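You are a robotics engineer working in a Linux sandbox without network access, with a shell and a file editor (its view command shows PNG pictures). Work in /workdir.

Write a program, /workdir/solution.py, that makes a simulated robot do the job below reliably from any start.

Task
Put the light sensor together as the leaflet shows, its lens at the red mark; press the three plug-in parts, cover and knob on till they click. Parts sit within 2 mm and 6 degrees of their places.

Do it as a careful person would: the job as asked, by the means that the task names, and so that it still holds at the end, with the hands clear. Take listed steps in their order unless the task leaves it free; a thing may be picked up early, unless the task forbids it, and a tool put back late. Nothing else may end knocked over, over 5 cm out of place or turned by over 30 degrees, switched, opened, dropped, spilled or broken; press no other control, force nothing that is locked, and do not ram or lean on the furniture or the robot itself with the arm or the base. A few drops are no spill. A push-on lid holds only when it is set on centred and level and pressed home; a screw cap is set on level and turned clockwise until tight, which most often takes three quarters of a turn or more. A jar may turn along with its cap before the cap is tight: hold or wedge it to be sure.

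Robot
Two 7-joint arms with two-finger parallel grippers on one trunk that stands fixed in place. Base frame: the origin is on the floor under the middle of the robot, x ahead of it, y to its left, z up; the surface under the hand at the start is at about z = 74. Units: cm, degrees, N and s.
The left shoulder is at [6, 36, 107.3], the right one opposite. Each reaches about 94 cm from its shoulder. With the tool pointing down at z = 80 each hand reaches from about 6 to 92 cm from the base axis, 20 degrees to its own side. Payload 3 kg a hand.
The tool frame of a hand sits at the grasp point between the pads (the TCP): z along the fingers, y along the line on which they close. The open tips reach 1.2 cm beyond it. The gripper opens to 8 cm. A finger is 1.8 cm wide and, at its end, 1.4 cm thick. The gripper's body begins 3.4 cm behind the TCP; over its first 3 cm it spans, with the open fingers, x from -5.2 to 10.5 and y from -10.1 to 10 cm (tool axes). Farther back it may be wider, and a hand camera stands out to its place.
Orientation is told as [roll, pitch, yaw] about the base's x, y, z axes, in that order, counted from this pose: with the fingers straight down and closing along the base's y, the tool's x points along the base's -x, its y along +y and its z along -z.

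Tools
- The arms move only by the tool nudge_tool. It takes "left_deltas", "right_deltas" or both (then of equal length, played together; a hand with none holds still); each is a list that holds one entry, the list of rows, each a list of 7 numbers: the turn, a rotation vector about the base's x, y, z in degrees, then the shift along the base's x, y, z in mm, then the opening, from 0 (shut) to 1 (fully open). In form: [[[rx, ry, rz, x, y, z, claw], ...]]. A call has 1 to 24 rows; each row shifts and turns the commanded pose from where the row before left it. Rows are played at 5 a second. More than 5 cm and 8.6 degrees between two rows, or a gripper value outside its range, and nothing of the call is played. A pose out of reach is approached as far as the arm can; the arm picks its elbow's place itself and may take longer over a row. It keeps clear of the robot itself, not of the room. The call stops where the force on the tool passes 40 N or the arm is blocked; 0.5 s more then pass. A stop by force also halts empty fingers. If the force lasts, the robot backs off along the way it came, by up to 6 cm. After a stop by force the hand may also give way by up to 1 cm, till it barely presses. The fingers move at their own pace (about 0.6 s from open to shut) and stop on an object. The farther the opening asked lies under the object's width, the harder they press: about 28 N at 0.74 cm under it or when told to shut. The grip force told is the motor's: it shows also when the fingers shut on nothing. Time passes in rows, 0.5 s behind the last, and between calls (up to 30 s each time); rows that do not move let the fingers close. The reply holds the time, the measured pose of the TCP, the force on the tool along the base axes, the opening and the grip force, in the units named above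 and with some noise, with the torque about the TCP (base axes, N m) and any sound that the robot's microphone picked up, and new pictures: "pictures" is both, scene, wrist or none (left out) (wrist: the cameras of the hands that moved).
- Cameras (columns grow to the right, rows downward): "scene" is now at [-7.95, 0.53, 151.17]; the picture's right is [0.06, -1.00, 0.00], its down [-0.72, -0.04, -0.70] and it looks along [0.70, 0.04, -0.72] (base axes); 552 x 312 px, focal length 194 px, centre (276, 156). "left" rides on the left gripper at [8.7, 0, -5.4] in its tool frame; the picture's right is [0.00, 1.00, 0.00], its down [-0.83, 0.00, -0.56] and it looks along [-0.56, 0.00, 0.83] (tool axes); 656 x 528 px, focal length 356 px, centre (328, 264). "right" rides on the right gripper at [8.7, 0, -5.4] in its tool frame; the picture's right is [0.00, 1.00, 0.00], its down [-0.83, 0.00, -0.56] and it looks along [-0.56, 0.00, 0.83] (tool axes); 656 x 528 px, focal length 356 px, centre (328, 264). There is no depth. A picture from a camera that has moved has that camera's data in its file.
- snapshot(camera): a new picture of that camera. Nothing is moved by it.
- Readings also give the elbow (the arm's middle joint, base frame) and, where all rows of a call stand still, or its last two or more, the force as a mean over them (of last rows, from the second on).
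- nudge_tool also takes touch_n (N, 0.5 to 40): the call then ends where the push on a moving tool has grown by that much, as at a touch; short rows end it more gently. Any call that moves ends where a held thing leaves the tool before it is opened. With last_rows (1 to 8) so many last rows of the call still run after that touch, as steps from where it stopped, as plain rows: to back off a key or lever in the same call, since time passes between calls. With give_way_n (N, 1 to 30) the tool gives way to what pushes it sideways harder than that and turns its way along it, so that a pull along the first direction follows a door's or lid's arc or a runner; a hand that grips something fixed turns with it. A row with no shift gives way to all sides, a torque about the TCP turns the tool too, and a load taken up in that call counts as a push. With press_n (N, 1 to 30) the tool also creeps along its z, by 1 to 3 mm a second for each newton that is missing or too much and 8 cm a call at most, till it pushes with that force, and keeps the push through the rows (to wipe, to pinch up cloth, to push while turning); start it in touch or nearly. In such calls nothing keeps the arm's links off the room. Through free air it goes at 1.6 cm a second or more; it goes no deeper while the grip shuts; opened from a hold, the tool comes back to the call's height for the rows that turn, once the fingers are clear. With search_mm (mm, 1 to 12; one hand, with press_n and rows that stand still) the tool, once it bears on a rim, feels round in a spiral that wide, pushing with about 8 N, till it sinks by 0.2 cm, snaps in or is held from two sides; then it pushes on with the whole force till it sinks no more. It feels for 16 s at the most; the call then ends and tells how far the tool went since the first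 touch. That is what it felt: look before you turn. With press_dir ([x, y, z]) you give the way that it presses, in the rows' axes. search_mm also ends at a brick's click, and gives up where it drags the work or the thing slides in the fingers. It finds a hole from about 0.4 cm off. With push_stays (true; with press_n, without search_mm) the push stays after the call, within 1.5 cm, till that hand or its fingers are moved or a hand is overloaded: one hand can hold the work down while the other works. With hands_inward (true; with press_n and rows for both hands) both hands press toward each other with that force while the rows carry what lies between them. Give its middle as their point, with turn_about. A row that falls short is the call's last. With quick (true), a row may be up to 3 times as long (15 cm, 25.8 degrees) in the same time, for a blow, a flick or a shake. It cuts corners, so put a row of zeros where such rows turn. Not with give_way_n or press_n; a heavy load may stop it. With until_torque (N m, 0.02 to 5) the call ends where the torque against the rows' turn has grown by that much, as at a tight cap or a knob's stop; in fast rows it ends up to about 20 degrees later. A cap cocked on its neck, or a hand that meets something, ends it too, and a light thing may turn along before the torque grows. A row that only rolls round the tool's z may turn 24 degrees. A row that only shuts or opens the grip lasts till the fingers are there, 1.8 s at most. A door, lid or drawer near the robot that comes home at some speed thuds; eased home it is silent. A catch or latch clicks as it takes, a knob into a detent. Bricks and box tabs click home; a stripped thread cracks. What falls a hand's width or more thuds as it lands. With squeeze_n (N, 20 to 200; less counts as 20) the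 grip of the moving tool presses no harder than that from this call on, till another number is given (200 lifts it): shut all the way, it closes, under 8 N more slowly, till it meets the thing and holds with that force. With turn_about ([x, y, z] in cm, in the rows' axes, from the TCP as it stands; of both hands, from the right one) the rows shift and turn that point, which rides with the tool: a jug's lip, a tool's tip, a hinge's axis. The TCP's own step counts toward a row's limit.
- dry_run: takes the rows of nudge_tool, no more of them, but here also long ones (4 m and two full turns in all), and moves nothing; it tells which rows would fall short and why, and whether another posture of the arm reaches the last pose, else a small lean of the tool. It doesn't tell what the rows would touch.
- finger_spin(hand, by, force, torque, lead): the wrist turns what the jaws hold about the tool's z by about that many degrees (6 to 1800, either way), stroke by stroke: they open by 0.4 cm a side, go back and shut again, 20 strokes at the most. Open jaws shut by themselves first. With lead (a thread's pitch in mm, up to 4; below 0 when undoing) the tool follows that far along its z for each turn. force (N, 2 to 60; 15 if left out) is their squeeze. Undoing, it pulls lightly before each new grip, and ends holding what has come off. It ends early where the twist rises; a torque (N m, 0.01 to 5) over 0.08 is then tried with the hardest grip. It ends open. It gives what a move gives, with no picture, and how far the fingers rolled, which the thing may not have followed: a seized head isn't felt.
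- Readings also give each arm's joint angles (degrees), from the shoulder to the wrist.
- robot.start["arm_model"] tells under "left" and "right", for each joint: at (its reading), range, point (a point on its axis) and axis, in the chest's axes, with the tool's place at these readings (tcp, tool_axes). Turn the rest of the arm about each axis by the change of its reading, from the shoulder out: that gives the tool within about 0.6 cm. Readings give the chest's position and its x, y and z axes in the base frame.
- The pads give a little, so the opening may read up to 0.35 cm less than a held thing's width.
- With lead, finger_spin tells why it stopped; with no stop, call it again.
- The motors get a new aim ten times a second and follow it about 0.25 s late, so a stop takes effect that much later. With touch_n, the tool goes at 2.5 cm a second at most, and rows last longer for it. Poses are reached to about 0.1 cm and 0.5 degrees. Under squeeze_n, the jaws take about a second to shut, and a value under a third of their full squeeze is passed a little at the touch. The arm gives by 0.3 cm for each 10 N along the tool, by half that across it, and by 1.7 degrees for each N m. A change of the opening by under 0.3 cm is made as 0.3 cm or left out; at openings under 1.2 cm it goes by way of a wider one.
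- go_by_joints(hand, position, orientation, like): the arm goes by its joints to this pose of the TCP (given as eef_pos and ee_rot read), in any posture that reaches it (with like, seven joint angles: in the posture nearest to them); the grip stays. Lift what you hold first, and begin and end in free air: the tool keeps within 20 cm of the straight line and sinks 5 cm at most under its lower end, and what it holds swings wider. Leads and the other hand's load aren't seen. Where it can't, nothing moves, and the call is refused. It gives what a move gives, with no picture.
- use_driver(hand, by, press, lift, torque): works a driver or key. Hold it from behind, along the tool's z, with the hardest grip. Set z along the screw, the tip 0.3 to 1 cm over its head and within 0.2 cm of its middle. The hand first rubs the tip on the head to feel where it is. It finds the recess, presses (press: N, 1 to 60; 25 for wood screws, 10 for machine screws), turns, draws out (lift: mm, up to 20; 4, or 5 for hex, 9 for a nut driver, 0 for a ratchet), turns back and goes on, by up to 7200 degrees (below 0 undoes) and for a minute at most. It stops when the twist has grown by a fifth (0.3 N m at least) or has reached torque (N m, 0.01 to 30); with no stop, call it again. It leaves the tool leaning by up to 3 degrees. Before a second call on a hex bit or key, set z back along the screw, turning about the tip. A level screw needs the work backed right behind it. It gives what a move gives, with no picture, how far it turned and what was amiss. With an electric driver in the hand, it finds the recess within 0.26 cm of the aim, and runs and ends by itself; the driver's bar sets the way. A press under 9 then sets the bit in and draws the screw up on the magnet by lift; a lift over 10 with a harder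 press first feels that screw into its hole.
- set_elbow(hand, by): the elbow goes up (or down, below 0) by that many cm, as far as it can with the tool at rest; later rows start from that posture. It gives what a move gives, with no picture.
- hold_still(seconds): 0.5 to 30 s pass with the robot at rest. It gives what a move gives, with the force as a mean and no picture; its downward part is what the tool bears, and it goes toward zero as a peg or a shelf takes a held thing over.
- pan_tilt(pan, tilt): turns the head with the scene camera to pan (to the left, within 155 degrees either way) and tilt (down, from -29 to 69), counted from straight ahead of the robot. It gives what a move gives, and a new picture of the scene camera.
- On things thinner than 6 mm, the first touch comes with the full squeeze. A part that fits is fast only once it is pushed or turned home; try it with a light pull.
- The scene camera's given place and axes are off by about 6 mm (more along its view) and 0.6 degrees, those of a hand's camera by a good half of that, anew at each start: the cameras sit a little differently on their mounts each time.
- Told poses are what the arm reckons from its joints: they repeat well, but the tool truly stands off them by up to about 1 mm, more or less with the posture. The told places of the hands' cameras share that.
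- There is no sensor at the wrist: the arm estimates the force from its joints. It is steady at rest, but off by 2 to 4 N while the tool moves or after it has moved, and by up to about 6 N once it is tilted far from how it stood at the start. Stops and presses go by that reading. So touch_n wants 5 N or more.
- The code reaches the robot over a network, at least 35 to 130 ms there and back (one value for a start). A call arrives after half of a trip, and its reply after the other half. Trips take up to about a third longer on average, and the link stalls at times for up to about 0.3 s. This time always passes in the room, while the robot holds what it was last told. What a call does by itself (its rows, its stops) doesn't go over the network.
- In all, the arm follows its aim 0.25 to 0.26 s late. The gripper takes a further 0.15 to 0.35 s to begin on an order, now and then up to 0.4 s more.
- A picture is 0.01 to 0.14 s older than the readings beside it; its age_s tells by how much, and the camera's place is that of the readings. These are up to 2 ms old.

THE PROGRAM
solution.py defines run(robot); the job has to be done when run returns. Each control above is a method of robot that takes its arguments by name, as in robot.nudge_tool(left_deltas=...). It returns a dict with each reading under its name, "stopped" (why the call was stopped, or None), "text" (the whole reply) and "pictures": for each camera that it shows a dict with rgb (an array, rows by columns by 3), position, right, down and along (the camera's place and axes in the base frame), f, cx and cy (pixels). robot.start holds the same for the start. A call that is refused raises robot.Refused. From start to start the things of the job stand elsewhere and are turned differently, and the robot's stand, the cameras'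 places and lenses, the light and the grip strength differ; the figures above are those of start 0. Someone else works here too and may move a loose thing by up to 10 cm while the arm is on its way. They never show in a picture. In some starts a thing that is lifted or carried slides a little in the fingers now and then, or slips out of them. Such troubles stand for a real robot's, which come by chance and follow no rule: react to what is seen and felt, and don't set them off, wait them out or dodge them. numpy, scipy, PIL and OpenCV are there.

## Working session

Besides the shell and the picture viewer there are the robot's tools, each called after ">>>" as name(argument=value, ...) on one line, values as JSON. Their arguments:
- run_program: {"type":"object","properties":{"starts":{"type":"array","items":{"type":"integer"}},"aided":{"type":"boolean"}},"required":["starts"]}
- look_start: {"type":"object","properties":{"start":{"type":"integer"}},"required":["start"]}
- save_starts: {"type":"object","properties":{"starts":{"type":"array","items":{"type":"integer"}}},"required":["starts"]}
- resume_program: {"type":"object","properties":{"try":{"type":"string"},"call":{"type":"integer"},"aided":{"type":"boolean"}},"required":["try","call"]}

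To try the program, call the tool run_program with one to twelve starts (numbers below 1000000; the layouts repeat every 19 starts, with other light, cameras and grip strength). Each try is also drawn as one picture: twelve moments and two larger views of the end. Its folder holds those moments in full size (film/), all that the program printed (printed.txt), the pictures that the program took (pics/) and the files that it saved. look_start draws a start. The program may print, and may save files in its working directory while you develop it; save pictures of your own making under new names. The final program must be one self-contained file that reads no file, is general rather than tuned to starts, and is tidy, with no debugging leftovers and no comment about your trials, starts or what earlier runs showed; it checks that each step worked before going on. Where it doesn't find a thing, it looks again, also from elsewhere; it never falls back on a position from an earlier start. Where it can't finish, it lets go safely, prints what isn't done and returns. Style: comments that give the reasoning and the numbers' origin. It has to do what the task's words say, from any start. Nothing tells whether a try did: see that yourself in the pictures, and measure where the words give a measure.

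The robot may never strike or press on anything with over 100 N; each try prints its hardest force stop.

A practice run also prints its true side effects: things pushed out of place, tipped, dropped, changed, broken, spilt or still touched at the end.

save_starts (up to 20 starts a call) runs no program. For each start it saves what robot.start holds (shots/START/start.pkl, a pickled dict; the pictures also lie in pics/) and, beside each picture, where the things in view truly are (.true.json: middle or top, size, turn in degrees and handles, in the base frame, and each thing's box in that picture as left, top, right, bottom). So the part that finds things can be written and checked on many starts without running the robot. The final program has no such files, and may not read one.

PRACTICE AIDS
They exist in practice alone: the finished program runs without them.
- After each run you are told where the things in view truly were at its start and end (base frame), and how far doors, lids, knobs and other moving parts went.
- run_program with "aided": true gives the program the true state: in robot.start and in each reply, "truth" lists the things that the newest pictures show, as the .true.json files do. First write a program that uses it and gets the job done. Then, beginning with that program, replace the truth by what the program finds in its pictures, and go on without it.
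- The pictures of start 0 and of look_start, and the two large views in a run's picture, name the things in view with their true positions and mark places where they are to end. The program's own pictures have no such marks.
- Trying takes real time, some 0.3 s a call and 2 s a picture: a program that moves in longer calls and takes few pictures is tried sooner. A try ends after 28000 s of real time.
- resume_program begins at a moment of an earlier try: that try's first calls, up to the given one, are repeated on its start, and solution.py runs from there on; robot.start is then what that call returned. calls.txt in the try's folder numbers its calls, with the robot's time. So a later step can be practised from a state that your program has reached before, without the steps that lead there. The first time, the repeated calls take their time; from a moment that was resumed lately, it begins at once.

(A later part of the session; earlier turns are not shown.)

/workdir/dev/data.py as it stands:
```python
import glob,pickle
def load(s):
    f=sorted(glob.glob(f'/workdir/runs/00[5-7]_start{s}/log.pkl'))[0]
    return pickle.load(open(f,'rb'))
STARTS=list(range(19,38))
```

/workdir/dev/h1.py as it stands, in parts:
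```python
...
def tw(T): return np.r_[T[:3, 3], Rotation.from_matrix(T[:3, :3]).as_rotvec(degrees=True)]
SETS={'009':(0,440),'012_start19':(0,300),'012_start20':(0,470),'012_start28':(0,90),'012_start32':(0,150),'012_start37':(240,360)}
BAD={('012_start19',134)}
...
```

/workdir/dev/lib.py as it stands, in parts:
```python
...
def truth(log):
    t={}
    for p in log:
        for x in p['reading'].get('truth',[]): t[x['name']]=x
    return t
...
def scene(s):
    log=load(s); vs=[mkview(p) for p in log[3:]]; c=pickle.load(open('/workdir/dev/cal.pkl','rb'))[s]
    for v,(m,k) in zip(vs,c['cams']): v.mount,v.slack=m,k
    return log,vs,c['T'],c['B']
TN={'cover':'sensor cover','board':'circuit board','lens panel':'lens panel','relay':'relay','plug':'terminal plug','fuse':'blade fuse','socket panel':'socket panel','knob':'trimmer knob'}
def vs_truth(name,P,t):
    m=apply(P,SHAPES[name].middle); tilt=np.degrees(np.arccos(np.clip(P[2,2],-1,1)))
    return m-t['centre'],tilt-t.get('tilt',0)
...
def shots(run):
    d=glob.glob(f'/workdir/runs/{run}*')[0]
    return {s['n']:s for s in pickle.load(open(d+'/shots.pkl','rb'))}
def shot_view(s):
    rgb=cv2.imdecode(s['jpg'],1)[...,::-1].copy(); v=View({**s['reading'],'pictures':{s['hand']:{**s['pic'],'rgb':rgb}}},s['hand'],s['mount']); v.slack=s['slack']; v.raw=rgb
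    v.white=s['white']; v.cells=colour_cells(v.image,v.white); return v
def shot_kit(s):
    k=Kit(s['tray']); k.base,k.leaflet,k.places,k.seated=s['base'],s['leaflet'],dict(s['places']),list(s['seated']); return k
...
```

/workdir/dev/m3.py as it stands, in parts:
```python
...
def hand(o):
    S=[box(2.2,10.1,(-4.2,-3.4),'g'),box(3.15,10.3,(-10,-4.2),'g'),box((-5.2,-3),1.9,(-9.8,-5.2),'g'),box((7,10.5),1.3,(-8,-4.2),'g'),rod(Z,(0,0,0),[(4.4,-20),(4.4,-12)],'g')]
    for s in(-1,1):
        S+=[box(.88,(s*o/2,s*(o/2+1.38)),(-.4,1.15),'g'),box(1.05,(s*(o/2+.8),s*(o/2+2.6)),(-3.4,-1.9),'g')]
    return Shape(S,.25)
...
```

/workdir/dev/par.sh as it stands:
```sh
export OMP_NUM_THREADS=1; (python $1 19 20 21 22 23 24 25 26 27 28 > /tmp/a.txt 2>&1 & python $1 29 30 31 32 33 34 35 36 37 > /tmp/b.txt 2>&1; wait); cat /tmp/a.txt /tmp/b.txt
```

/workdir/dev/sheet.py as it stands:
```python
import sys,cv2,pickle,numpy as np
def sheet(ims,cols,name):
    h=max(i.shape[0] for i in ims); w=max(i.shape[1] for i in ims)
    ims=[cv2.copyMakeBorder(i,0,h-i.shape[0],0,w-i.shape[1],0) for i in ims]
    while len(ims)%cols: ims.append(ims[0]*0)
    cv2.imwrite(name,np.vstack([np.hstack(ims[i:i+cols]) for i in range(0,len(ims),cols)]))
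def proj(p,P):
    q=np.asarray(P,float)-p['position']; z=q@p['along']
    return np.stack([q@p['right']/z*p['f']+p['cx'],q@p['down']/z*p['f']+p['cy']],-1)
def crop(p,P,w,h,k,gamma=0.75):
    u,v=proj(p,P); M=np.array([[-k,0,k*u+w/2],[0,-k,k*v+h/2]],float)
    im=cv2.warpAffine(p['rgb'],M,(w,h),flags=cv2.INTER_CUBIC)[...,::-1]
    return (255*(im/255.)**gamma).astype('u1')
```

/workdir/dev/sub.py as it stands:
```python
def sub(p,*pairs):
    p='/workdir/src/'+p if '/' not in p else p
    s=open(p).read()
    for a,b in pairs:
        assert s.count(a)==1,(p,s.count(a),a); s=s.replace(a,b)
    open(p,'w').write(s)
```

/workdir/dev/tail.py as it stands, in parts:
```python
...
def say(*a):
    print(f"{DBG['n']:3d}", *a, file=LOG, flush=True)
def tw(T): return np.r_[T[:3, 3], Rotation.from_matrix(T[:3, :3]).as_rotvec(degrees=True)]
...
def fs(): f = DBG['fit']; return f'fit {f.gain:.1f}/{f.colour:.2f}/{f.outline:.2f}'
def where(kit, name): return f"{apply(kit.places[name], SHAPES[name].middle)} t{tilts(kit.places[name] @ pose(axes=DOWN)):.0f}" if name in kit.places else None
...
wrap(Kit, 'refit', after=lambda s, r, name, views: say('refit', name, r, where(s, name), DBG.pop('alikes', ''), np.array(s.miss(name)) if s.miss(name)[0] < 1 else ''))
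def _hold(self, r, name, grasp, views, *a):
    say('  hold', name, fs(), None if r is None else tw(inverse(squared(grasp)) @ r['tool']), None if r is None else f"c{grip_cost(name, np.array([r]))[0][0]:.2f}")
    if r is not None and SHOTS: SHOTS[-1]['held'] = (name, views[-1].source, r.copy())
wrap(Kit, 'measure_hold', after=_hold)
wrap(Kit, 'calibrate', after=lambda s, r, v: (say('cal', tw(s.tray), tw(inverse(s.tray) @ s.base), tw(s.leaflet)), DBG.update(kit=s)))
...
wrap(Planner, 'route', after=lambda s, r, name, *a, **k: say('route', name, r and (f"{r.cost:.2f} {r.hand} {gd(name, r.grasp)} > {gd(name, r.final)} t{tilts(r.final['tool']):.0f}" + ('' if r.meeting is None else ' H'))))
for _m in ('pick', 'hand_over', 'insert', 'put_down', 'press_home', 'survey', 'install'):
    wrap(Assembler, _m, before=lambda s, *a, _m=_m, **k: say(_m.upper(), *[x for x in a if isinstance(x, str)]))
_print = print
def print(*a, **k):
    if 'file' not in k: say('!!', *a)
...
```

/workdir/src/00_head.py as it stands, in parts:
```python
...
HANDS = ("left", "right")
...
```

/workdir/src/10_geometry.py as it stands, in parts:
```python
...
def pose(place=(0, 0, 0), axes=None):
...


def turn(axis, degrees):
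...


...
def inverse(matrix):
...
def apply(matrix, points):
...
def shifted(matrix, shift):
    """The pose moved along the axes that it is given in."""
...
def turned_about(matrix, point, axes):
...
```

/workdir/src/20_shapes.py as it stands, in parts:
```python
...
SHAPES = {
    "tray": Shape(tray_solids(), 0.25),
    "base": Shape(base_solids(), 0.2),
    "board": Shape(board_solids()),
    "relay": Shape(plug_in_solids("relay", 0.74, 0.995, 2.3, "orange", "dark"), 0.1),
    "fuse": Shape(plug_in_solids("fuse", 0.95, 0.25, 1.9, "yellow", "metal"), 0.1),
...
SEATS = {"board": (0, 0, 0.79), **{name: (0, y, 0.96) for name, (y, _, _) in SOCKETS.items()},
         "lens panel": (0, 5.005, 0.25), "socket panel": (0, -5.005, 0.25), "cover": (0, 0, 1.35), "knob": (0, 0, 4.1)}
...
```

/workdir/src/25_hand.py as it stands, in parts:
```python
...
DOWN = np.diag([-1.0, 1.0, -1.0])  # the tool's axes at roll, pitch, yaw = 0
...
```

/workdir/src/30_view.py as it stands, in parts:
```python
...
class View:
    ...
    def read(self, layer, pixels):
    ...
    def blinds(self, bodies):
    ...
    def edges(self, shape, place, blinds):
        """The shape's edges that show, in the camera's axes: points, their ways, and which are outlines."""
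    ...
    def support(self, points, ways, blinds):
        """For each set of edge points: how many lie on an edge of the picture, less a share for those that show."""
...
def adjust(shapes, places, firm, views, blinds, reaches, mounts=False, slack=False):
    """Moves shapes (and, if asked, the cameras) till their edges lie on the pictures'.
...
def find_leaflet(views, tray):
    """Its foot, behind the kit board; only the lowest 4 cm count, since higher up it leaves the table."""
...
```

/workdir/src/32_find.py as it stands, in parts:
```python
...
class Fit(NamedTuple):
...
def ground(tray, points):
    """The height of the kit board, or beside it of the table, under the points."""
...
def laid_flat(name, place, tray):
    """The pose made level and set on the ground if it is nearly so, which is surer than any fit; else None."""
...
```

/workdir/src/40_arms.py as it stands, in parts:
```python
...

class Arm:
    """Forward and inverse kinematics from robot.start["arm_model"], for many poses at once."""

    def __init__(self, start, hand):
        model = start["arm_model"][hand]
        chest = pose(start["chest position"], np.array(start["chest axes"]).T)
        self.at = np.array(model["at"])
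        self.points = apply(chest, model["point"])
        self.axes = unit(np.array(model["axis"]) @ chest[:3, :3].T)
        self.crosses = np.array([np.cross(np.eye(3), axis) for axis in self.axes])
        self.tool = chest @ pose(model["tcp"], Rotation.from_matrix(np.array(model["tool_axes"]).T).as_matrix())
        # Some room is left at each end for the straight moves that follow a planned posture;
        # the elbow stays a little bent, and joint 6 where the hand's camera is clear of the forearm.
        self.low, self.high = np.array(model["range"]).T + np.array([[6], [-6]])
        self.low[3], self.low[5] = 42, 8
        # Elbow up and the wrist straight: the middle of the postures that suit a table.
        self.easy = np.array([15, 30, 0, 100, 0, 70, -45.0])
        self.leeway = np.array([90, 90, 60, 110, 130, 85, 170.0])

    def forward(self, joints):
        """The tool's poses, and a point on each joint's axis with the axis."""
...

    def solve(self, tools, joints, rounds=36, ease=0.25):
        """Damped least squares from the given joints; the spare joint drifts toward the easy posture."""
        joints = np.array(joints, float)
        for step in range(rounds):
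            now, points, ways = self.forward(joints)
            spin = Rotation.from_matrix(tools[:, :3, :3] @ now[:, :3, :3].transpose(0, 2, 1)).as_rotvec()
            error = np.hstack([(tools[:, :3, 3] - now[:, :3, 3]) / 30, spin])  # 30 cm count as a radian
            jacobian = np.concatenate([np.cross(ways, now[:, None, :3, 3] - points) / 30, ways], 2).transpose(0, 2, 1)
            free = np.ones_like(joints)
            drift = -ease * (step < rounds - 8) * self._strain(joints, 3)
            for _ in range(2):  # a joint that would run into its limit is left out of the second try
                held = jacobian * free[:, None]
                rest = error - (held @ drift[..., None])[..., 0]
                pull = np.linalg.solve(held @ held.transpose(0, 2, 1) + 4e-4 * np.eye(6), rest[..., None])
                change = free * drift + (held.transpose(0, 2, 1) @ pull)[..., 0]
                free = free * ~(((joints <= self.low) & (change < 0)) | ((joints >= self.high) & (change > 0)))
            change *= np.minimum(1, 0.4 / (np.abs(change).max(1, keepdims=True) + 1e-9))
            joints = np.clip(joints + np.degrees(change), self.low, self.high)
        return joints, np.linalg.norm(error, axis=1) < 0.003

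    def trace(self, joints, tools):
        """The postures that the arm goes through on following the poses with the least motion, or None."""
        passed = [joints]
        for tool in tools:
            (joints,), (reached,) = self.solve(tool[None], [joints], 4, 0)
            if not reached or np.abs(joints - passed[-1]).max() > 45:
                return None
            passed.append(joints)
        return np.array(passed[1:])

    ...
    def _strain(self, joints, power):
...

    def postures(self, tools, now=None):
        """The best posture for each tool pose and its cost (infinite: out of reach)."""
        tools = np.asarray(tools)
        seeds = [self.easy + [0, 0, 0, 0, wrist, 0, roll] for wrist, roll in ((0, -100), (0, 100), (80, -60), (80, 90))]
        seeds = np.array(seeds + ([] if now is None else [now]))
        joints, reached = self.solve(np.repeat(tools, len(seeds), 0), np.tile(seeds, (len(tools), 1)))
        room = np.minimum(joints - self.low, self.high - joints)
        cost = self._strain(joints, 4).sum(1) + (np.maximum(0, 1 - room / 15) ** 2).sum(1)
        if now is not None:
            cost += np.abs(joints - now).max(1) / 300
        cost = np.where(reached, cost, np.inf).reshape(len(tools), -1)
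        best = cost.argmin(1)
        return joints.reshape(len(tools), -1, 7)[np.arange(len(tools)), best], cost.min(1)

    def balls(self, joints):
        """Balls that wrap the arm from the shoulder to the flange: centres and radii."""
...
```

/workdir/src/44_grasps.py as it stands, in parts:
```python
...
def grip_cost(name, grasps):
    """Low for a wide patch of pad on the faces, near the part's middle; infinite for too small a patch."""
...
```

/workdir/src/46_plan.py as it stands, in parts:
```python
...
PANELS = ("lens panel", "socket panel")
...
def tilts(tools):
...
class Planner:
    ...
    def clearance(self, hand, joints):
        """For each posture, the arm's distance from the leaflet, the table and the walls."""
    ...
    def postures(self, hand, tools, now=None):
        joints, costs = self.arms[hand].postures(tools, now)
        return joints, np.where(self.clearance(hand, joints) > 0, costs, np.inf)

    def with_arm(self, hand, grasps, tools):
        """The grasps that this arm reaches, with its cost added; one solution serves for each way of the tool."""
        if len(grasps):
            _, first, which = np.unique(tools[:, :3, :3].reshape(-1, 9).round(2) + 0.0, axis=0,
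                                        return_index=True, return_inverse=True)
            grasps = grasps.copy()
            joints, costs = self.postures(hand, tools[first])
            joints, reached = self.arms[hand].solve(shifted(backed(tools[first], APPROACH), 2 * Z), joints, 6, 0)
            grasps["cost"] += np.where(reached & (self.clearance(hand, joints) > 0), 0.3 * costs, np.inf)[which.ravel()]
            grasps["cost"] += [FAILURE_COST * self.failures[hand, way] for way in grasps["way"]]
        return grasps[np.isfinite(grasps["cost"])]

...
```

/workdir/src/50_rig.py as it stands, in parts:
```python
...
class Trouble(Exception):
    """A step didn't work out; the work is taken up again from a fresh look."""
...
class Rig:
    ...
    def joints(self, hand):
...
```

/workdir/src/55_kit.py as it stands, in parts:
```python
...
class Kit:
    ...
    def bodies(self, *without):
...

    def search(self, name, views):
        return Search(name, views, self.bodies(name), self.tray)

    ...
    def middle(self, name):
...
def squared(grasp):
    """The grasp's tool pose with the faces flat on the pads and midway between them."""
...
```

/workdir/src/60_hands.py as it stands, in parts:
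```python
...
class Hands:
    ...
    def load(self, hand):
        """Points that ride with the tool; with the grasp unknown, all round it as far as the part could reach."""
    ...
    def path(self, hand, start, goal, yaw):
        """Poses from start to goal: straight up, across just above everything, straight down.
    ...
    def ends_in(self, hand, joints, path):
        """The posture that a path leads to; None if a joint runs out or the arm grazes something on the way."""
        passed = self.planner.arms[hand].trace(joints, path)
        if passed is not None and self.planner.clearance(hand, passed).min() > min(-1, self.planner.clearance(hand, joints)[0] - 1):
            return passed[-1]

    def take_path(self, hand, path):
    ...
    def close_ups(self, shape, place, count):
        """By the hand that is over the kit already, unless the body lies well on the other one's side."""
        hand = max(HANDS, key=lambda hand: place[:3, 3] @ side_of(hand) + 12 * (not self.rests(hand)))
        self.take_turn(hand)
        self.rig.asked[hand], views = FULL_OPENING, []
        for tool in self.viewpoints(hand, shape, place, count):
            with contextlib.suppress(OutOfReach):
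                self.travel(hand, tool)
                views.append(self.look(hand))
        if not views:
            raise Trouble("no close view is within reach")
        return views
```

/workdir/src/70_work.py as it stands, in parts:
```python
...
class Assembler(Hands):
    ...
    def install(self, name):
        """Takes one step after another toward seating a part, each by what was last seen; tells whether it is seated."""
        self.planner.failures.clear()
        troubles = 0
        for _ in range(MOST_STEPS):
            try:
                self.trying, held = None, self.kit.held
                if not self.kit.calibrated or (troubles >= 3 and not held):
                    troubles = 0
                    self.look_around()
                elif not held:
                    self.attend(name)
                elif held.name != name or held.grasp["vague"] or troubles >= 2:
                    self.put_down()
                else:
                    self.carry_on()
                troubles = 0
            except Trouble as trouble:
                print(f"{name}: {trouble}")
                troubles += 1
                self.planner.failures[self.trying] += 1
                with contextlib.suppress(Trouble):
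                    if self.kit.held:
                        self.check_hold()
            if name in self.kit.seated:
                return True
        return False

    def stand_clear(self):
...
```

```bash
cd /workdir/dev; cat > s1.py <<'EOF'
from lib import *
def sup(v,k,b):
    bl=v.blinds(b); tot=0;n=0
    for sh,T in [(SHAPES['tray'],k.tray),(SHAPES['base'],k.base)]:
        p,w,o=v.edges(sh,T,bl)
        if o.sum()>3: tot+=v.support(p[o][None],w[o],bl)[0]; n+=o.sum()
    return tot,n
for run in ('012_start20','012_start37','012_start19','012_start26'):
    S=shots(run); out=[]
    for n,s in list(S.items())[::3]:
        s=dict(s); s['held']=None
        v=shot_view(s); k=shot_kit(s); a=sup(v,k,k.bodies())
        M=pose((0.7,0.5,0)); k.tray,k.base=M@k.tray,M@k.base; v.slack=np.zeros(6); b=k.bodies()
        adjust(*zip(*b[:2]),[None]*2,[v],[v.blinds(b)],(4,3,2,1.5,1,.7,.7),slack=True); c=sup(v,k,b)
        out.append(f'{n}:{a[1]}/{a[0]/(a[1]+1):.2f}/{c[0]/(c[1]+1):.2f}')
    print(run,*out)
EOF
OMP_NUM_THREADS=1 python s1.py
```

```text
012_start20 35:339/0.49/-0.08 45:530/0.47/0.09 68:558/0.25/-0.12 83:807/0.47/0.06 95:553/0.44/0.03 113:76/0.26/0.30 121:270/0.57/0.25 147:620/0.38/-0.08 174:677/0.47/0.04 185:440/0.49/0.08 208:317/0.51/-0.15 217:309/0.50/-0.09 236:0/0.00/0.00 250:102/0.67/0.00 276:523/0.32/-0.04 309:644/0.38/0.01 320:317/0.46/0.01 335:102/0.44/0.44 343:142/0.48/0.22 367:475/0.32/-0.10 397:642/0.44/-0.03 408:462/0.49/-0.09 429:212/0.41/-0.17 438:226/0.47/0.00 459:767/0.41/-0.01
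012_start37 35:618/0.53/-0.07 45:522/0.47/0.00 68:507/0.49/0.18 93:322/0.54/0.27 106:137/0.38/0.45 129:85/0.67/-0.22 155:491/0.46/0.20 180:319/0.54/0.26 193:138/0.33/0.42 210:85/0.67/-0.25 234:498/0.47/0.19 255:69/0.24/0.48 275:816/0.47/0.04 286:560/0.38/-0.08 295:614/0.49/0.20 316:559/0.41/-0.05 334:84/0.25/0.17 342:136/0.55/0.23 370:536/0.36/-0.08 407:484/0.28/-0.02 443:689/0.49/0.01 454:843/0.46/0.02 477:583/0.37/-0.08 503:115/0.66/-0.04 512:637/0.36/0.17 524:290/0.36/0.22 543:113/0.29/0.38 563:143/0.27/0.27 578:227/0.42/-0.06 587:326/0.41/0.17 607:625/0.10/-0.10 640:458/0.08/-0.11 663:454/0.03/-0.10 702:500/-0.01/-0.12 727:456/0.04/-0.11 760:626/0.22/-0.11 802:449/0.04/-0.12 825:462/0.02/-0.10 870:493/0.14/-0.10 894:456/0.02/-0.11
012_start19 35:577/0.48/-0.10 44:535/0.38/0.02 67:575/0.21/-0.11 86:812/0.41/0.05 97:775/0.46/0.13 116:72/0.18/-0.06 124:284/0.51/0.29 146:303/0.44/0.28 155:106/0.63/-0.02 177:71/0.21/0.48 208:681/0.40/-0.04 219:438/0.52/-0.02 228:232/0.42/-0.17 253:623/0.46/0.07 266:357/0.41/-0.14 275:199/0.57/0.02 283:91/0.22/-0.06 291:148/0.51/0.28 301:116/0.49/0.17 308:94/0.24/-0.03 317:202/0.57/0.05 325:90/0.24/-0.06 333:147/0.50/0.28 343:119/0.48/0.01 350:92/0.26/-0.04 359:198/0.57/0.02 367:90/0.26/-0.01 375:146/0.52/0.28 385:114/0.50/0.22 392:84/0.24/-0.03 401:196/0.57/0.00 409:89/0.23/0.12 417:132/0.50/0.30 427:118/0.52/0.08 434:87/0.19/0.03 443:194/0.54/0.08 451:92/0.23/0.06 459:140/0.47/0.27 469:104/0.49/-0.06 476:94/0.19/0.07 485:192/0.54/0.08 493:91/0.19/0.06 501:139/0.46/0.26 511:101/0.52/-0.04 518:82/0.20/0.05
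012_start26
```

```bash
cd /workdir; cat > /tmp/e.py <<'EOF'
exec(open('/workdir/dev/sub.py').read())
sub('55_kit.py',('''    def search(self''','''    def has_shifted(self, views):
        """Whether the outlines of the kit board and the base lie on hardly more edges than by chance."""
        support = count = 0
        for view in views:
            blinds = view.blinds(self.bodies())
            for shape, place in self.bodies()[:2]:
                points, ways, outline = view.edges(shape, place, blinds)
                if outline.any():
                    support, count = support + view.support(points[outline][None], ways[outline], blinds)[0], count + outline.sum()
        return count > 300 and support < 0.2 * count

    def search(self'''))
sub('60_hands.py',('''            raise Trouble("no close view is within reach")
''','''            raise Trouble("no close view is within reach")
        if self.kit.has_shifted(views):
            self.kit.calibrated = False
            raise Trouble("the kit board has been moved")
'''))
sub('/workdir/dev/tail.py',
('''def _hold(self, r, name, grasp, views, *a):
    say('  hold', name, fs(), None if r is None else tw(inverse(squared(grasp)) @ r['tool']), None if r is None else f"c{grip_cost(name, np.array([r]))[0][0]:.2f}")
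    if r is not None and SHOTS: SHOTS[-1]['held'] = (name, views[-1].source, r.copy())
''','''def _hold(self, r, name, grasp, view):
    say('  hold', name, tw(inverse(squared(grasp)) @ r['tool']), f"c{grip_cost(name, np.array([r]))[0][0]:.2f}", view.openings[view.source])
    if SHOTS: SHOTS[-1]['held'] = (name, view.source, r.copy())
'''),
("'survey', 'install'):","'survey', 'install', 'hunt', 'lay_out'):"),
("_print = print","""wrap(Rig, 'repose', after=lambda s, r, h, t, j: say('  repose', h, j, s.joints(h) - j) if np.abs(s.joints(h) - j).max() > 8 else None)
wrap(Kit, 'has_gone', after=lambda s, r, name, v: say('gone', name, fs()) if r else None)
wrap(Assembler, 'slide_onto', before=lambda s, h, n, p, g: say('  onto', h, n, fs(), gd(n, g), 'vague' * int(g['vague'])))
_print = print"""))
EOF
python /tmp/e.py
cat > dev/ks.py <<'EOF'
# kinematic stand-in for the robot: tests planning and paths with perfect sight
exec(open('/workdir/dev/lib.py').read())
import copy
verbose='v' in sys.argv
class Robot:
    class Refused(Exception): pass
    def __init__(s,st):
        s.start=st; s.arms={h:Arm(st,h) for h in HANDS}; s.q={h:np.array(st[h+'_joint angles']) for h in HANDS}; s.n=Counter()
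        for a in s.arms.values(): a.low-=5; a.high+=5; a.low[3]=28
        s.open=dict.fromkeys(HANDS,8.); s.width=dict.fromkeys(HANDS,0); s.worst=9
    def tool(s,h): return s.arms[h].forward(s.q[h])[0][0]
    def reading(s,**k):
        r=dict(stopped=None,text='',**k)
        for h in HANDS:
            T=s.tool(h); r.update({h+'_eef_pos':T[:3,3],h+'_ee_rot':Rotation.from_matrix(T[:3,:3]@DOWN).as_euler('xyz',degrees=True),h+'_joint angles':s.q[h],h+'_grip_width':s.open[h],h+'_force':[0,0,0]})
        return r
    def rows(s,k):
        h=[h for h in HANDS if h+'_deltas' in k][0]; T=s.tool(h); q=s.q[h]; ok=True
        for r in k[h+'_deltas'][0]:
            T=pose(T[:3,3]+np.array(r[3:6])/10,turn(r[:3],1)@T[:3,:3])
            if np.abs(r[:6]).max()>0: (q,),(o,)=s.arms[h].solve(T[None],[q],6 if np.abs(r[:6]).max()<31 else 14,0); ok&=o
        return h,q,ok,r[6]*8
    def nudge_tool(s,**k):
        h,s.q[h],ok,o=s.rows(k); s.open[h]=max(o,s.width[h]-.1) if o==0 else o; s.n['nudge']+=1; s.n['rows']+=len(k[h+'_deltas'][0]); s.n['pics']+='pictures' in k
        if not ok: s.n['SHORT']+=1
        (a,ra),(b,rb)=[s.arms[h].balls(s.q[h]) for h in HANDS]; s.worst=min(s.worst,(np.linalg.norm(a[0][:,None]-b[0],axis=-1)-ra-ra[:,None]).min())
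        return s.reading()
    def dry_run(s,**k): return dict(text='' if s.rows(k)[2] else 'fall short')
    def go_by_joints(s,hand,position,orientation,like):
        if np.linalg.norm(s.tool(hand)[:3,3]-position)>4: s.n['FARJOINT']+=1
        s.q[hand]=np.array(like); s.n['joints']+=1; return s.reading()
class FS:
    sights=[]
    def settle(s,place,*a,**k): return Fit(TRUE.get(s.n,place) if False else s.place(place),50,50,1)
def search(s,name,views):
    f=FS(); f.n=name; f.place=lambda p:(s.places[name] if name in s.places else W.tool(s.held.hand)@inverse(s.held.grasp['tool'])); return f
TRUE={}
Kit.see=lambda s,r,h:None; Kit.search=search; Kit.has_gone=lambda *a:False; Kit.has_shifted=lambda *a:False; Kit.refit=lambda *a:True
Kit.measure_hold=lambda s,n,g,v:g.copy(); Kit.calibrate=lambda s,v:setattr(s,'calibrated',True); View=lambda *a:None
Rig.push=lambda s,h,w:True
def wrap(cls,name,before=None,after=None):
    f=getattr(cls,name)
    def g(self,*a,**k):
        if before: before(self,*a,**k)
        r=f(self,*a,**k)
        if after: after(self,r,*a,**k)
        return r
    setattr(cls,name,g)
wrap(Assembler,'close_on',before=lambda s,h,n,p,g:s.rig.robot.width.update({h:g['width']}))
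def fall(s,r):
    n=s.last; P=s.kit.places[n]; k=np.abs(P[2,:3]).argmax()
    if n in PANELS or n=='fuse': k=1
    up=P[:3,k]*np.sign(P[2,k]+1e-9)
    if not (n=='socket panel' and P[2,1]>0):
        P=turned_about(P,s.kit.middle(n),Rotation.align_vectors([Z],[up])[0].as_matrix())
    c=apply(P,SHAPES[n].corners); s.kit.places[n]=shifted(P,-Z*(c[:,2]-ground(s.kit.tray,c)).min())
wrap(Assembler,'put_down',before=lambda s:(setattr(s,'last',s.kit.held.name),OUT.append('down')),after=fall)
def gd(name,g): return f"{'xyz'[np.abs(g['clamp'][:3,1]).argmax()]}{g['width']:.1f}c{grip_cost(name,np.array([g]))[0][0]:.2f}g{g['gap']:.2f}"
wrap(Planner,'route',after=lambda s,r,name,holds,b:len(holds)==2 and OUT.append('--' if r is None else f"{r.cost:.1f}{'' if r.meeting is None else 'H'}"+(f"({r.hand[0]} {gd(name,r.grasp)}>{gd(name,r.final)} s{r.final['short']:.1f})" if verbose else '')))
wrap(Assembler,'pick',before=lambda s,n,h,g:OUT.append(('pinch ' if g['vague'] else '')+n[:3]) if g['vague'] or n!=s.cur else None)
wrap(Assembler,'install',before=lambda s,n:(setattr(s,'cur',n),OUT.append('|'+n[:2].upper())))
_p=print
def print(*a,**k): OUT.append('['+a[0].split(': ')[-1][:40]+']')
for s in [int(a) for a in sys.argv[1:] if a!='v'] or STARTS:
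    t0=time.time(); log,vs,T,B=scene(s); OUT=[]; R=Robot(log[0]['reading']); k=Kit(T); k.base=B; k.leaflet=find_leaflet(vs,T)[1]
    rel=pickle.load(open(f'/workdir/dev/rel{s}.pkl','rb')); tr=truth(log)
    for n,p in rel.items():
        P=T@p
        if np.linalg.norm(vs_truth(n,P,tr[TN[n]])[0])>.5: P=pose(tr[TN[n]]['centre'],turn(Z,40)@turn(X,90))@pose(-SHAPES[n].middle)
        f=laid_flat(n,P,T); k.places[n]=P if f is None else f
    rig=Rig(R); rig.now=R.reading(); W=Assembler(rig,k); done=list(itertools.takewhile(W.install,SEATS)); W.stand_clear()
    _p(s,'OK' if len(done)==8 else 'FAIL',' '.join(OUT)[:900],dict(R.n),f'{R.worst:.0f} {time.time()-t0:.0f}s',flush=True)
EOF
OMP_NUM_THREADS=1 timeout 560 python dev/ks.py v 20
```

```text
Traceback (most recent call last):
  File "/workdir/dev/ks.py", line 65, in <module>
    t0=time.time(); log,vs,T,B=scene(s); OUT=[]; R=Robot(log[0]['reading']); k=Kit(T); k.base=B; k.leaflet=find_leaflet(vs,T)[1]
                               ~~~~~^^^
  File "<string>", line 23, in scene
  File "<string>", line 7, in mkview
AttributeError: 'NoneType' object has no attribute 'tag' and no __dict__ for setting new attributes
```

```bash
cd /workdir; python - <<'EOF'
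exec(open('/workdir/dev/lib.py').read())
out={}
for s in STARTS:
    log,vs,T,B=scene(s); rel=pickle.load(open(f'/workdir/dev/rel{s}.pkl','rb')); tr=truth(log); pl={}
    for n,p in rel.items():
        P=T@p
        if np.linalg.norm(vs_truth(n,P,tr[TN[n]])[0])>.5: print(s,n,'bad'); P=pose(tr[TN[n]]['centre'],turn(Z,40)@turn(X,90))@pose(-SHAPES[n].middle)
        f=laid_flat(n,P,T); pl[n]=P if f is None else f
    st={k:v for k,v in log[0]['reading'].items() if k not in('pictures','truth')}
    out[s]=(st,T,B,find_leaflet(vs,T)[1],pl)
    print(s,s%19,T[:2,3].round(),' '.join(f"{n[:2]}({(apply(p,SHAPES[n].middle)-T[:3,3])[0]:.0f},{(apply(p,SHAPES[n].middle)-T[:3,3])[1]:.0f}){tilts(p@pose(axes=DOWN)):.0f}"+(f"{'+-'[int(p[2,1]<0)]}" if n in PANELS else '') for n,p in pl.items()))
pickle.dump(out,open('/workdir/dev/worlds.pkl','wb'))
EOF
python - <<'EOF'
s=open('/workdir/dev/ks.py').read()
a=s.index("    t0=time.time(); log,vs"); b=s.index("    rig=Rig(R)")
s=s[:a]+"    t0=time.time(); st,T,B,L,pl=pickle.load(open('/workdir/dev/worlds.pkl','rb'))[s]; OUT=[]; R=Robot(st); k=Kit(T); k.base,k.leaflet,k.places=B,L,pl\n"+s[b:]
open('/workdir/dev/ks.py','w').write(s)
EOF
OMP_NUM_THREADS=1 timeout 400 python dev/ks.py v 20
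```

```text
19 0 [69. -1.] bo(5,13)0 co(-4,-15)0 le(10,-2)90+ re(7,5)90 pl(5,-14)90 fu(10,-8)90 so(1,19)139+ kn(12,-13)0
20 1 [69. -1.] bo(5,13)0 co(9,-2)0 le(-3,17)90+ re(-1,8)90 pl(-5,10)90 fu(8,-20)90 so(9,10)41+ kn(1,-9)0
21 2 [64. -1.] bo(11,20)0 co(-4,-15)0 le(-1,12)90+ re(10,7)90 pl(5,-14)90 fu(1,-10)90 so(-4,19)41+ kn(10,-13)0
22 fuse bad
22 3 [64.  9.] bo(7,14)10 co(-4,-15)0 le(-4,16)90+ re(-4,12)90 pl(4,-8)90 fu(13,2)90 so(13,0)90+ kn(5,4)0
23 4 [64. -1.] bo(11,21)0 co(-5,-21)0 le(5,16)66- re(11,-10)90 pl(9,3)90 fu(3,-8)90 so(-2,18)90+ kn(6,-12)0
24 5 [69. -6.] bo(6,17)14 co(-2,-21)0 le(4,21)0- re(13,-4)180 pl(8,-11)90 fu(13,-10)90 so(-4,20)0+ kn(6,1)0
25 6 [64. -1.] bo(-1,13)0 co(-3,-13)0 le(10,17)90+ re(9,-16)90 pl(8,-6)90 fu(12,-20)90 so(9,2)139+ kn(13,12)90
26 7 [64.  9.] bo(5,12)0 co(-4,-18)0 le(1,21)10- re(10,-17)90 pl(8,0)90 fu(12,4)90 so(-3,16)41+ kn(-5,-9)0
27 8 [64. -1.] bo(10,7)10 co(-3,-19)0 le(10,16)90+ re(12,-4)61 pl(3,-19)90 fu(7,-15)90 so(-5,16)139+ kn(7,-6)0
28 9 [69.  4.] bo(6,12)0 co(-4,-11)0 le(10,-4)90+ re(7,4)90 pl(0,-19)90 fu(11,7)90 so(-6,18)41+ kn(5,1)0
29 10 [64. -6.] bo(10,-1)0 co(-3,-17)0 le(6,13)90+ re(-1,15)90 pl(7,-12)90 fu(3,-10)90 so(-3,11)41+ kn(11,8)0
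30 11 [69. -1.] bo(-4,13)0 co(-5,-20)0 le(5,18)90+ re(5,4)90 pl(9,-2)90 fu(9,-22)90 so(9,15)41+ kn(9,-13)0
31 12 [69.  4.] bo(6,14)10 co(-4,-20)0 le(8,6)90+ re(-2,10)90 pl(13,-8)90 fu(7,-6)90 so(-4,20)0- kn(3,-10)0
32 13 [74. -1.] bo(5,13)0 co(-1,-13)0 le(5,21)0- re(7,-16)90 pl(2,-19)90 fu(11,9)90 so(-3,14)139+ kn(6,-5)0
33 14 [64. -1.] bo(9,16)10 co(-4,-21)0 le(6,-1)90+ re(11,-11)90 pl(9,-15)90 fu(6,-13)90 so(1,15)41+ kn(6,8)0
34 15 [69.  4.] bo(-1,12)0 co(-4,-16)0 le(11,-4)90+ re(13,10)90 pl(11,1)90 fu(10,-9)90 so(-4,20)180+ kn(-5,7)0
35 16 [69.  4.] bo(5,13)0 co(-3,-21)0 le(-5,2)90+ re(-2,-11)90 pl(12,-3)72 fu(5,-7)90 so(10,11)41+ kn(6,5)0
36 17 [64.  4.] bo(1,13)7 co(-4,-14)0 le(10,4)90+ re(7,-11)90 pl(12,-17)90 fu(9,-18)90 so(7,-7)41+ kn(-5,19)0
37 18 [64. -1.] bo(5,13)0 co(-5,-19)0 le(-2,17)90+ re(8,1)90 pl(4,-8)90 fu(8,-15)90 so(15,21)141+ kn(-2,9)0
20 OK |BO 0.3(l x1.4c0.10g0.50>x1.4c0.10g0.35 s0.0) |RE 1.7H(l y2.0c0.23g0.50>x1.5c0.27g0.35 s0.0) |FU 4.6H(r x1.9c1.78g0.35>x1.9c0.57g0.35 s0.0) |PL 2.1H(r x2.0c0.43g0.50>x2.0c0.41g0.35 s0.0) |LE 2.4H(l x2.2c0.83g0.50>y0.3c0.36g0.35 s0.0) |SO 1.3(l x3.9c0.57g0.50>x3.9c0.57g0.35 s1.4) |CO 0.5(r x5.2c0.08g0.50>x5.2c0.08g0.35 s0.0) |KN 0.5(r y1.6c0.31g0.50>y1.6c0.31g0.35 s0.0) {'nudge': 345, 'rows': 2597, 'pics': 112, 'joints': 10} 8 35s
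```

```bash
cd /workdir; python - <<'EOF'
exec(open('/workdir/dev/lib.py').read())
print([(s,[round(truth(load(s))[TN[n]].get('tilt',0)) for n in PANELS]) for s in STARTS])
EOF
timeout 570 bash dev/par.sh dev/ks.py
```

```text
[(19, [90, 41]), (20, [90, 41]), (21, [90, 41]), (22, [90, 90]), (23, [65, 90]), (24, [2, 2]), (25, [90, 41]), (26, [10, 41]), (27, [90, 41]), (28, [90, 41]), (29, [90, 41]), (30, [90, 41]), (31, [90, 2]), (32, [2, 41]), (33, [90, 41]), (34, [90, 2]), (35, [90, 41]), (36, [90, 41]), (37, [90, 141])]
19 OK |BO 0.3 |RE 1.7H |FU -- down 4.3H |PL 2.3H |LE 2.4H |SO 1.8H |CO 0.3 |KN 0.6 {'nudge': 380, 'rows': 2825, 'pics': 122, 'joints': 9} 9 56s
20 OK |BO 0.3 |RE 1.7H |FU 4.6H |PL 2.1H |LE 2.4H |SO 1.3 |CO 0.5 |KN 0.5 {'nudge': 345, 'rows': 2597, 'pics': 112, 'joints': 10} 8 40s
21 OK |BO 0.3 |RE -- down 2.0H |FU -- down 4.3H |PL 2.1H |LE 2.3H |SO 1.2 |CO 0.2 |KN 0.5 {'nudge': 395, 'rows': 3177, 'pics': 122, 'joints': 14, 'FARJOINT': 1} 9 52s
22 OK |BO 0.3 |RE 1.8H |FU soc down -- pinch fus down 4.3H |PL 2.5H |LE 2.2H |SO 2.0H |CO 0.3 |KN 0.5 {'nudge': 410, 'rows': 3094, 'pics': 131, 'joints': 13, 'FARJOINT': 1} 9 45s
23 OK |BO 0.3 |RE -- down 1.8H |FU -- down 4.3H |PL 2.4H |LE 1.7 |SO 2.5H |CO 0.3 |KN 0.5 {'nudge': 388, 'rows': 3087, 'pics': 122, 'joints': 13} 9 38s
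24 OK |BO 0.3 |RE 2.0H |FU -- pinch fus down 4.7H |PL 2.1H |LE 0.6 |SO 0.4 |CO 0.3 |KN 0.5 {'nudge': 351, 'rows': 2780, 'pics': 112, 'joints': 10} 9 28s
25 OK |BO 0.3 |RE 2.0H |FU 5.2H |PL 2.1H |LE 2.7H |SO -- pinch soc down 1.8H |CO 0.2 |KN 3.7H {'nudge': 419, 'rows': 3290, 'pics': 128, 'joints': 14, 'FARJOINT': 1} 9 93s
26 OK |BO 0.3 |RE -- down 2.1H |FU 5.1H |PL 2.2H |LE 0.6 |SO 1.1 |CO 0.3 |KN 0.5 {'nudge': 358, 'rows': 2888, 'pics': 112, 'joints': 14} 9 47s
27 OK |BO 0.3 |RE -- down 1.9H |FU 4.4H |PL 2.1H |LE 2.8H |SO 1.8H |CO 0.3 |KN 0.5 {'nudge': 387, 'rows': 3049, 'pics': 122, 'joints': 13} 9 55s
28 OK |BO 0.3 |RE 3.5H |FU 5.4H |PL 2.1H |LE 3.6H |SO 1.3 |CO 0.3 |KN 0.5 {'nudge': 350, 'rows': 2745, 'pics': 112, 'joints': 11} 8 41s
29 OK |BO 0.3 |RE 1.8H |FU -- pinch fus down 4.4H |PL 2.4H |LE 2.3H |SO 1.1 |CO 0.3 |KN 0.5 {'nudge': 378, 'rows': 2958, 'pics': 117, 'joints': 12} 9 42s
30 OK |BO 0.3 |RE -- down 1.7H |FU 4.5H |PL 2.9H [the right arm can't reach there] 3.6H [the right arm can't reach there] 4.3H [the right arm can't reach there] 5.0H [the right arm can't reach there] 5.7H down 2.2H |LE 4.1H |SO 2.9H |CO 0.3 |KN 0.5 {'nudge': 458, 'rows': 3602, 'pics': 147, 'joints': 15} 8 51s
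31 OK |BO 0.3 |RE 1.7H |FU -- down 4.2H |PL -- pinch plu down 2.1H |LE 2.2H |SO 0.4 |CO 0.3 |KN 0.6 {'nudge': 392, 'rows': 3113, 'pics': 122, 'joints': 13} 9 43s
32 OK |BO 0.3 |RE 2.6H |FU 4.5H |PL 2.1H |LE 0.5 |SO 1.7H |CO 0.3 |KN 0.7 {'nudge': 338, 'rows': 2533, 'pics': 112, 'joints': 7} 9 28s
33 OK |BO 0.4 |RE -- down 1.8H |FU -- down 4.2H |PL 4.0H |LE 2.3H |SO 1.1 |CO 0.3 |KN 0.5 {'nudge': 388, 'rows': 3010, 'pics': 122, 'joints': 10} 9 45s
34 OK |BO 0.3 |RE -- down 1.8H |FU -- down 4.3H |PL 3.7H |LE 3.6H |SO 1.7H |CO 0.2 |KN 0.5 {'nudge': 412, 'rows': 3148, 'pics': 127, 'joints': 13} 9 44s
35 OK |BO 0.3 |RE 2.1H |FU -- down 4.3H |PL -- pinch plu down 2.1H |LE 2.0H |SO 1.7 |CO 0.3 |KN 0.5 {'nudge': 390, 'rows': 3086, 'pics': 122, 'joints': 14} 9 47s
36 OK |BO 0.3 |RE 2.0H |FU 4.4H |PL -- pinch plu down 2.2H |LE 2.8H |SO 1.2 |CO 0.2 |KN 0.5 {'nudge': 373, 'rows': 2986, 'pics': 117, 'joints': 13} 9 38s
37 OK |BO 0.3 |RE 1.8H |FU -- down 4.3H |PL 2.4H |LE 2.1H |SO 1.9H |CO 0.3 |KN 0.5 {'nudge': 381, 'rows': 2868, 'pics': 122, 'joints': 11} 9 54s
```

```bash
cd /workdir; cat > /tmp/dbg.py <<'EOF'
s=open('/workdir/dev/ks.py').read()
s=s.replace("_p=print\n",'''_p=print
def why(s,r,hand,joints,path):
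    if r is None:
        a=s.planner.arms[hand]; q=joints; msg=''
        for i,t in enumerate(path):
            (q2,),(ok,)=a.solve(t[None],[q],4,0); c=s.planner.clearance(hand,q2)[0]
            if not ok or np.abs(q2-q).max()>45 or c<-1: msg=f'{i}/{len(path)} ok{ok} jump{np.abs(q2-q).max():.0f} cl{c:.1f} at {t[:3,3].round()} t{tilts(t):.0f} q{q2.round()}'; break
            q=q2
        _p('   ',getattr(s,'cur','')[:3],hand,joints.round(),'to',path[-1][:3,3].round(),msg)
wrap(Hands,'ends_in',after=why)
''')
exec(s)
EOF
export OMP_NUM_THREADS=1; (python /tmp/dbg.py 21 22 | cut -c1-220 > /tmp/a.txt & python /tmp/dbg.py 30 | cut -c1-220 | uniq | head -30 > /tmp/b.txt; wait); cat /tmp/a.txt /tmp/b.txt; python -c "
import pickle;print(pickle.load(open('/workdir/dev/worlds.pkl','rb'))[20][0]['arm_model']['left']['range'])"
```

```text
    rel left [ -20.   50.   54.  110.  -30.   63. -131.] to [47.  5. 79.] 14/36 okFalse jump16 cl10.9 at [49.  6. 80.] t28 q[-25.  41.  49. 137. -17.   8. -56.]
    rel left [ 71.  32. -30. 134.   1.  18.  89.] to [48.  0. 83.] 5/25 okFalse jump22 cl12.5 at [48.  5. 80.] t11 q[ 55.  25. -14. 138.  23.   8.  40.]
    soc left [-27.  30.  40. 137.  15.   3. -68.] to [61. 21. 82.] 0/12 okFalse jump34 cl13.4 at [58. 21. 82.] t25 q[-10.  26.  28. 134.  49.   8. -94.]
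    soc left [-27.  30.  40. 137.  15.   3. -68.] to [54. 47. 96.] 0/16 okFalse jump34 cl13.4 at [58. 21. 82.] t25 q[-10.  26.  28. 134.  49.   8. -94.]
    soc left [-27.  30.  40. 137.  15.   3. -68.] to [54. 47. 96.] 0/14 okFalse jump34 cl13.4 at [58. 21. 82.] t25 q[-10.  26.  28. 134.  49.   8. -94.]
    soc left [-27.  30.  40. 137.  15.   3. -68.] to [54. 47. 96.] 0/23 okFalse jump34 cl13.4 at [58. 21. 82.] t25 q[-10.  26.  28. 134.  49.   8. -94.]
    soc left [-27.  30.  40. 137.  15.   3. -68.] to [54. 47. 96.] 0/14 okFalse jump34 cl13.4 at [58. 21. 82.] t25 q[-10.  26.  28. 134.  49.   8. -94.]
    soc left [-27.  30.  40. 137.  15.   3. -68.] to [54. 47. 96.] 0/30 okFalse jump34 cl13.4 at [58. 21. 82.] t25 q[-10.  26.  28. 134.  49.   8. -94.]
21 OK |BO 0.3 |RE -- down 2.0H |FU -- down 4.3H |PL 2.1H |LE 2.3H |SO 1.2 |CO 0.2 |KN 0.5 {'nudge': 395, 'rows': 3177, 'pics': 122, 'joints': 14, 'FARJOINT': 1} 9 63s
    len left [-41.  32.  44. 138.   4.   6. -68.] to [61. 26. 82.] 0/14 okFalse jump30 cl13.0 at [59. 28. 82.] t25 q[-29.  28.  37. 136.  34.   8. -90.]
    len left [-41.  32.  44. 138.   4.   6. -68.] to [54. 57. 96.] 0/16 okFalse jump30 cl13.0 at [59. 28. 82.] t25 q[-29.  28.  37. 136.  34.   8. -90.]
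    len left [-41.  32.  44. 138.   4.   6. -68.] to [54. 57. 96.] 0/15 okFalse jump30 cl13.0 at [59. 28. 82.] t25 q[-29.  28.  37. 136.  34.   8. -90.]
    len left [-41.  32.  44. 138.   4.   6. -68.] to [54. 57. 96.] 0/23 okFalse jump30 cl13.0 at [59. 28. 82.] t25 q[-29.  28.  37. 136.  34.   8. -90.]
    len left [-41.  32.  44. 138.   4.   6. -68.] to [54. 57. 96.] 0/15 okFalse jump30 cl13.0 at [59. 28. 82.] t25 q[-29.  28.  37. 136.  34.   8. -90.]
    len left [-41.  32.  44. 138.   4.   6. -68.] to [54. 57. 96.] 0/30 okFalse jump30 cl13.0 at [59. 28. 82.] t25 q[-29.  28.  37. 136.  34.   8. -90.]
22 OK |BO 0.3 |RE 1.8H |FU soc down -- pinch fus down 4.3H |PL 2.5H |LE 2.2H |SO 2.0H |CO 0.3 |KN 0.5 {'nudge': 410, 'rows': 3094, 'pics': 131, 'joints': 13, 'FARJOINT': 1} 9 60s
    fus left [ 11.  37.  13. 121.  98.  52.  23.] to [69. -3. 82.] 13/33 okFalse jump12 cl4.3 at [60. -0. 84.] t69 q[ 12.  76.  18.  42.  30. 112.  25.]
30 OK |BO 0.3 |RE -- down 1.7H |FU 4.5H |PL 2.9H [the right arm can't reach there] 3.6H [the right arm can't reach there] 4.3H [the right arm can't reach there] 5.0H [the right arm can't reach there] 5.7H down 2.2H |LE 4
[[-164.0, 164.0], [-99.0, 99.0], [-164.0, 164.0], [6.0, 174.0], [-164.0, 164.0], [-33.0, 179.0], [-209.0, 119.0]]
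```

```bash
cd /workdir; cat > /tmp/e.py <<'EOF'
exec(open('/workdir/dev/sub.py').read())
sub('40_arms.py',
('''        # Some room is left at each end for the straight moves that follow a planned posture;
        # the elbow stays a little bent, and joint 6 where the hand's camera is clear of the forearm.
        self.low, self.high = np.array(model["range"]).T + np.array([[6], [-6]])
        self.low[3], self.low[5] = 42, 8
''','''        # The elbow stays a little bent, and joint 6 where the hand's camera is clear of the forearm.
        self.low, self.high = np.array(model["range"]).T + np.array([[1], [-1]])
        self.low[3], self.low[5] = 33, 0
'''),
("def solve(self, tools, joints, rounds=36, ease=0.25):","def solve(self, tools, joints, rounds=36, ease=0.25, spare=SPARE):"),
("        joints = np.array(joints, float)\n","        joints, low, high = np.array(joints, float), self.low + spare, self.high - spare\n"),
("(joints <= self.low) & (change < 0)) | ((joints >= self.high)","(joints <= low) & (change < 0)) | ((joints >= high)"),
("np.degrees(change), self.low, self.high)","np.degrees(change), low, high)"),
("[joints], 4, 0)","[joints], 5, 0, 0)"),
('''class Arm:''','''SPARE = 8  # degrees that a planned posture keeps from each limit, for the straight moves that follow it


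class Arm:'''),
('''    def postures(self, tools, now=None):
        """The best posture for each tool pose and its cost (infinite: out of reach)."""
        tools = np.asarray(tools)
''','''    def room(self, joints):
        return np.minimum(joints - self.low, self.high - joints)

    def postures(self, tools, now=None):
        """A few postures for each tool pose, one after the other, and their costs (infinite: out of reach)."""
'''),
('''        room = np.minimum(joints - self.low, self.high - joints)
        cost = self._strain(joints, 4).sum(1) + (np.maximum(0, 1 - room / 15) ** 2).sum(1)
''','''        cost = self._strain(joints, 4).sum(1) + (np.maximum(0, 1 - (self.room(joints) - SPARE) / 15) ** 2).sum(1)
'''),
('''        cost = np.where(reached, cost, np.inf).reshape(len(tools), -1)
        best = cost.argmin(1)
        return joints.reshape(len(tools), -1, 7)[np.arange(len(tools)), best], cost.min(1)
''','''        return joints, np.where(reached, cost, np.inf)
'''))
sub('46_plan.py',
('''        joints, costs = self.arms[hand].postures(tools, now)
        return joints, np.where(self.clearance(hand, joints) > 0, costs, np.inf)
''','''        """The best posture for each tool pose, and its cost."""
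        joints, costs = self.arms[hand].postures(np.asarray(tools), now)
        costs = np.where(self.clearance(hand, joints) > 0, costs, np.inf).reshape(len(tools), -1)
        return joints.reshape(len(tools), -1, 7)[np.arange(len(tools)), costs.argmin(1)], costs.min(1)
'''),
("(self.clearance(hand, joints) > 0), 0.3","(self.clearance(hand, joints) > 0.7), 0.3"))
sub('60_hands.py',
('''        if passed is not None and self.planner.clearance(hand, passed).min() > min(-1, self.planner.clearance(hand, joints)[0] - 1):
            return passed[-1]
''','''        if (passed is not None and self.planner.arms[hand].room(passed[-1]).min() > 0.7 * SPARE
                and self.planner.clearance(hand, passed).min() > min(0, self.planner.clearance(hand, joints)[0]) - 1):
            return passed[-1]
'''))
sub('70_work.py',("self.planner.failures[self.trying] += 1","self.planner.failures[self.trying] += 4 if isinstance(trouble, OutOfReach) else 1"))
sub('/workdir/dev/ks.py',("a.low-=5; a.high+=5; a.low[3]=28","a.low-=1; a.high+=1; a.low[3]=28; a.low[5]=-10"),("else 14,0)","else 14,0,0)"))
EOF
python /tmp/e.py; timeout 570 bash dev/par.sh dev/ks.py | sed "s/'nudge.*'pics'//"
```

```text
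(no output)
```

```bash
cd /workdir; pkill -f ks.py; cat /tmp/a.txt /tmp/b.txt | sed "s/'nudge.*'pics'//"
```

```text
19 OK |BO 0.3 |RE 1.7H |FU -- down 4.3H |PL 2.3H |LE 2.4H |SO 1.8H |CO 0.3 |KN 0.6 {: 122, 'joints': 8} 9 59s
20 OK |BO 0.3 |RE 1.7H |FU 4.6H |PL 2.1H |LE 2.4H |SO 1.3 |CO 0.4 |KN 0.5 {: 112, 'joints': 12} 8 53s
21 OK |BO 0.3 |RE -- down 2.0H |FU -- down 4.3H |PL 2.1H |LE 2.3H |SO 1.2 |CO 0.2 |KN 0.5 {: 122, 'joints': 15} 9 70s
22 OK |BO 0.3 |RE 1.8H |FU soc down -- pinch fus down 4.3H |PL 2.5H |LE 2.2H |SO 2.0H |CO 0.3 |KN 0.5 {: 131, 'joints': 14} 9 73s
23 OK |BO 0.3 |RE -- down 1.8H |FU -- down 4.3H |PL 2.4H |LE 1.7 |SO 2.5H |CO 0.3 |KN 0.5 {: 122, 'joints': 12} 9 69s
24 OK |BO 0.3 |RE 2.0H |FU -- pinch fus down 4.8H |PL 2.1H |LE 0.6 |SO 0.4 |CO 0.3 |KN 0.5 {: 112, 'joints': 13} 9 50s
25 OK |BO 0.3 |RE 2.0H |FU 5.2H |PL 2.1H |LE 2.7H |SO -- pinch soc down 1.8H |CO 0.2 |KN 3.6H {: 128, 'joints': 14} 9 140s
26 OK |BO 0.3 |RE -- down 2.1H |FU 5.1H |PL 2.2H |LE 0.6 |SO 1.1 |CO 0.3 |KN 0.5 {: 112, 'joints': 14} 9 53s
29 OK |BO 0.3 |RE 1.8H |FU -- pinch fus down 4.4H |PL 2.4H |LE 2.3H |SO 1.1 |CO 0.3 |KN 0.5 {: 117, 'joints': 12} 9 64s
30 OK |BO 0.3 |RE -- down 1.7H |FU 4.5H |PL 2.9H [the right arm can't reach there] 5.7H down 2.2H |LE 4.1H |SO 2.9H |CO 0.3 |KN 0.5 {: 130, 'joints': 15} 8 69s
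31 OK |BO 0.3 |RE 1.7H |FU -- down 4.2H |PL -- pinch plu down 2.1H |LE 2.2H |SO 0.4 |CO 0.3 |KN 0.6 {: 122, 'joints': 14} 9 63s
32 OK |BO 0.3 |RE 2.6H |FU 4.5H |PL 2.1H |LE 0.5 |SO 1.7H |CO 0.3 |KN 0.7 {: 112, 'joints': 7} 9 46s
33 OK |BO 0.4 |RE -- down 1.8H |FU -- down 4.2H |PL 4.0H |LE 2.3H |SO 1.1 |CO 0.3 |KN 0.5 {: 122, 'joints': 13} 9 63s
34 OK |BO 0.3 |RE -- down 1.8H |FU -- down 4.3H |PL 3.7H |LE 3.6H |SO 1.7H |CO 0.2 |KN 0.5 {: 127, 'joints': 13} 9 78s
35 OK |BO 0.3 |RE 2.1H |FU -- down 4.3H |PL -- pinch plu down 2.1H |LE 2.0H |SO 1.7 |CO 0.3 |KN 0.5 {: 122, 'joints': 14} 9 67s
36 OK |BO 0.3 |RE 2.0H |FU 4.4H |PL -- pinch plu down 2.2H |LE 2.8H |SO 1.2 |CO 0.2 |KN 0.5 {: 117, 'joints': 14} 9 57s
```

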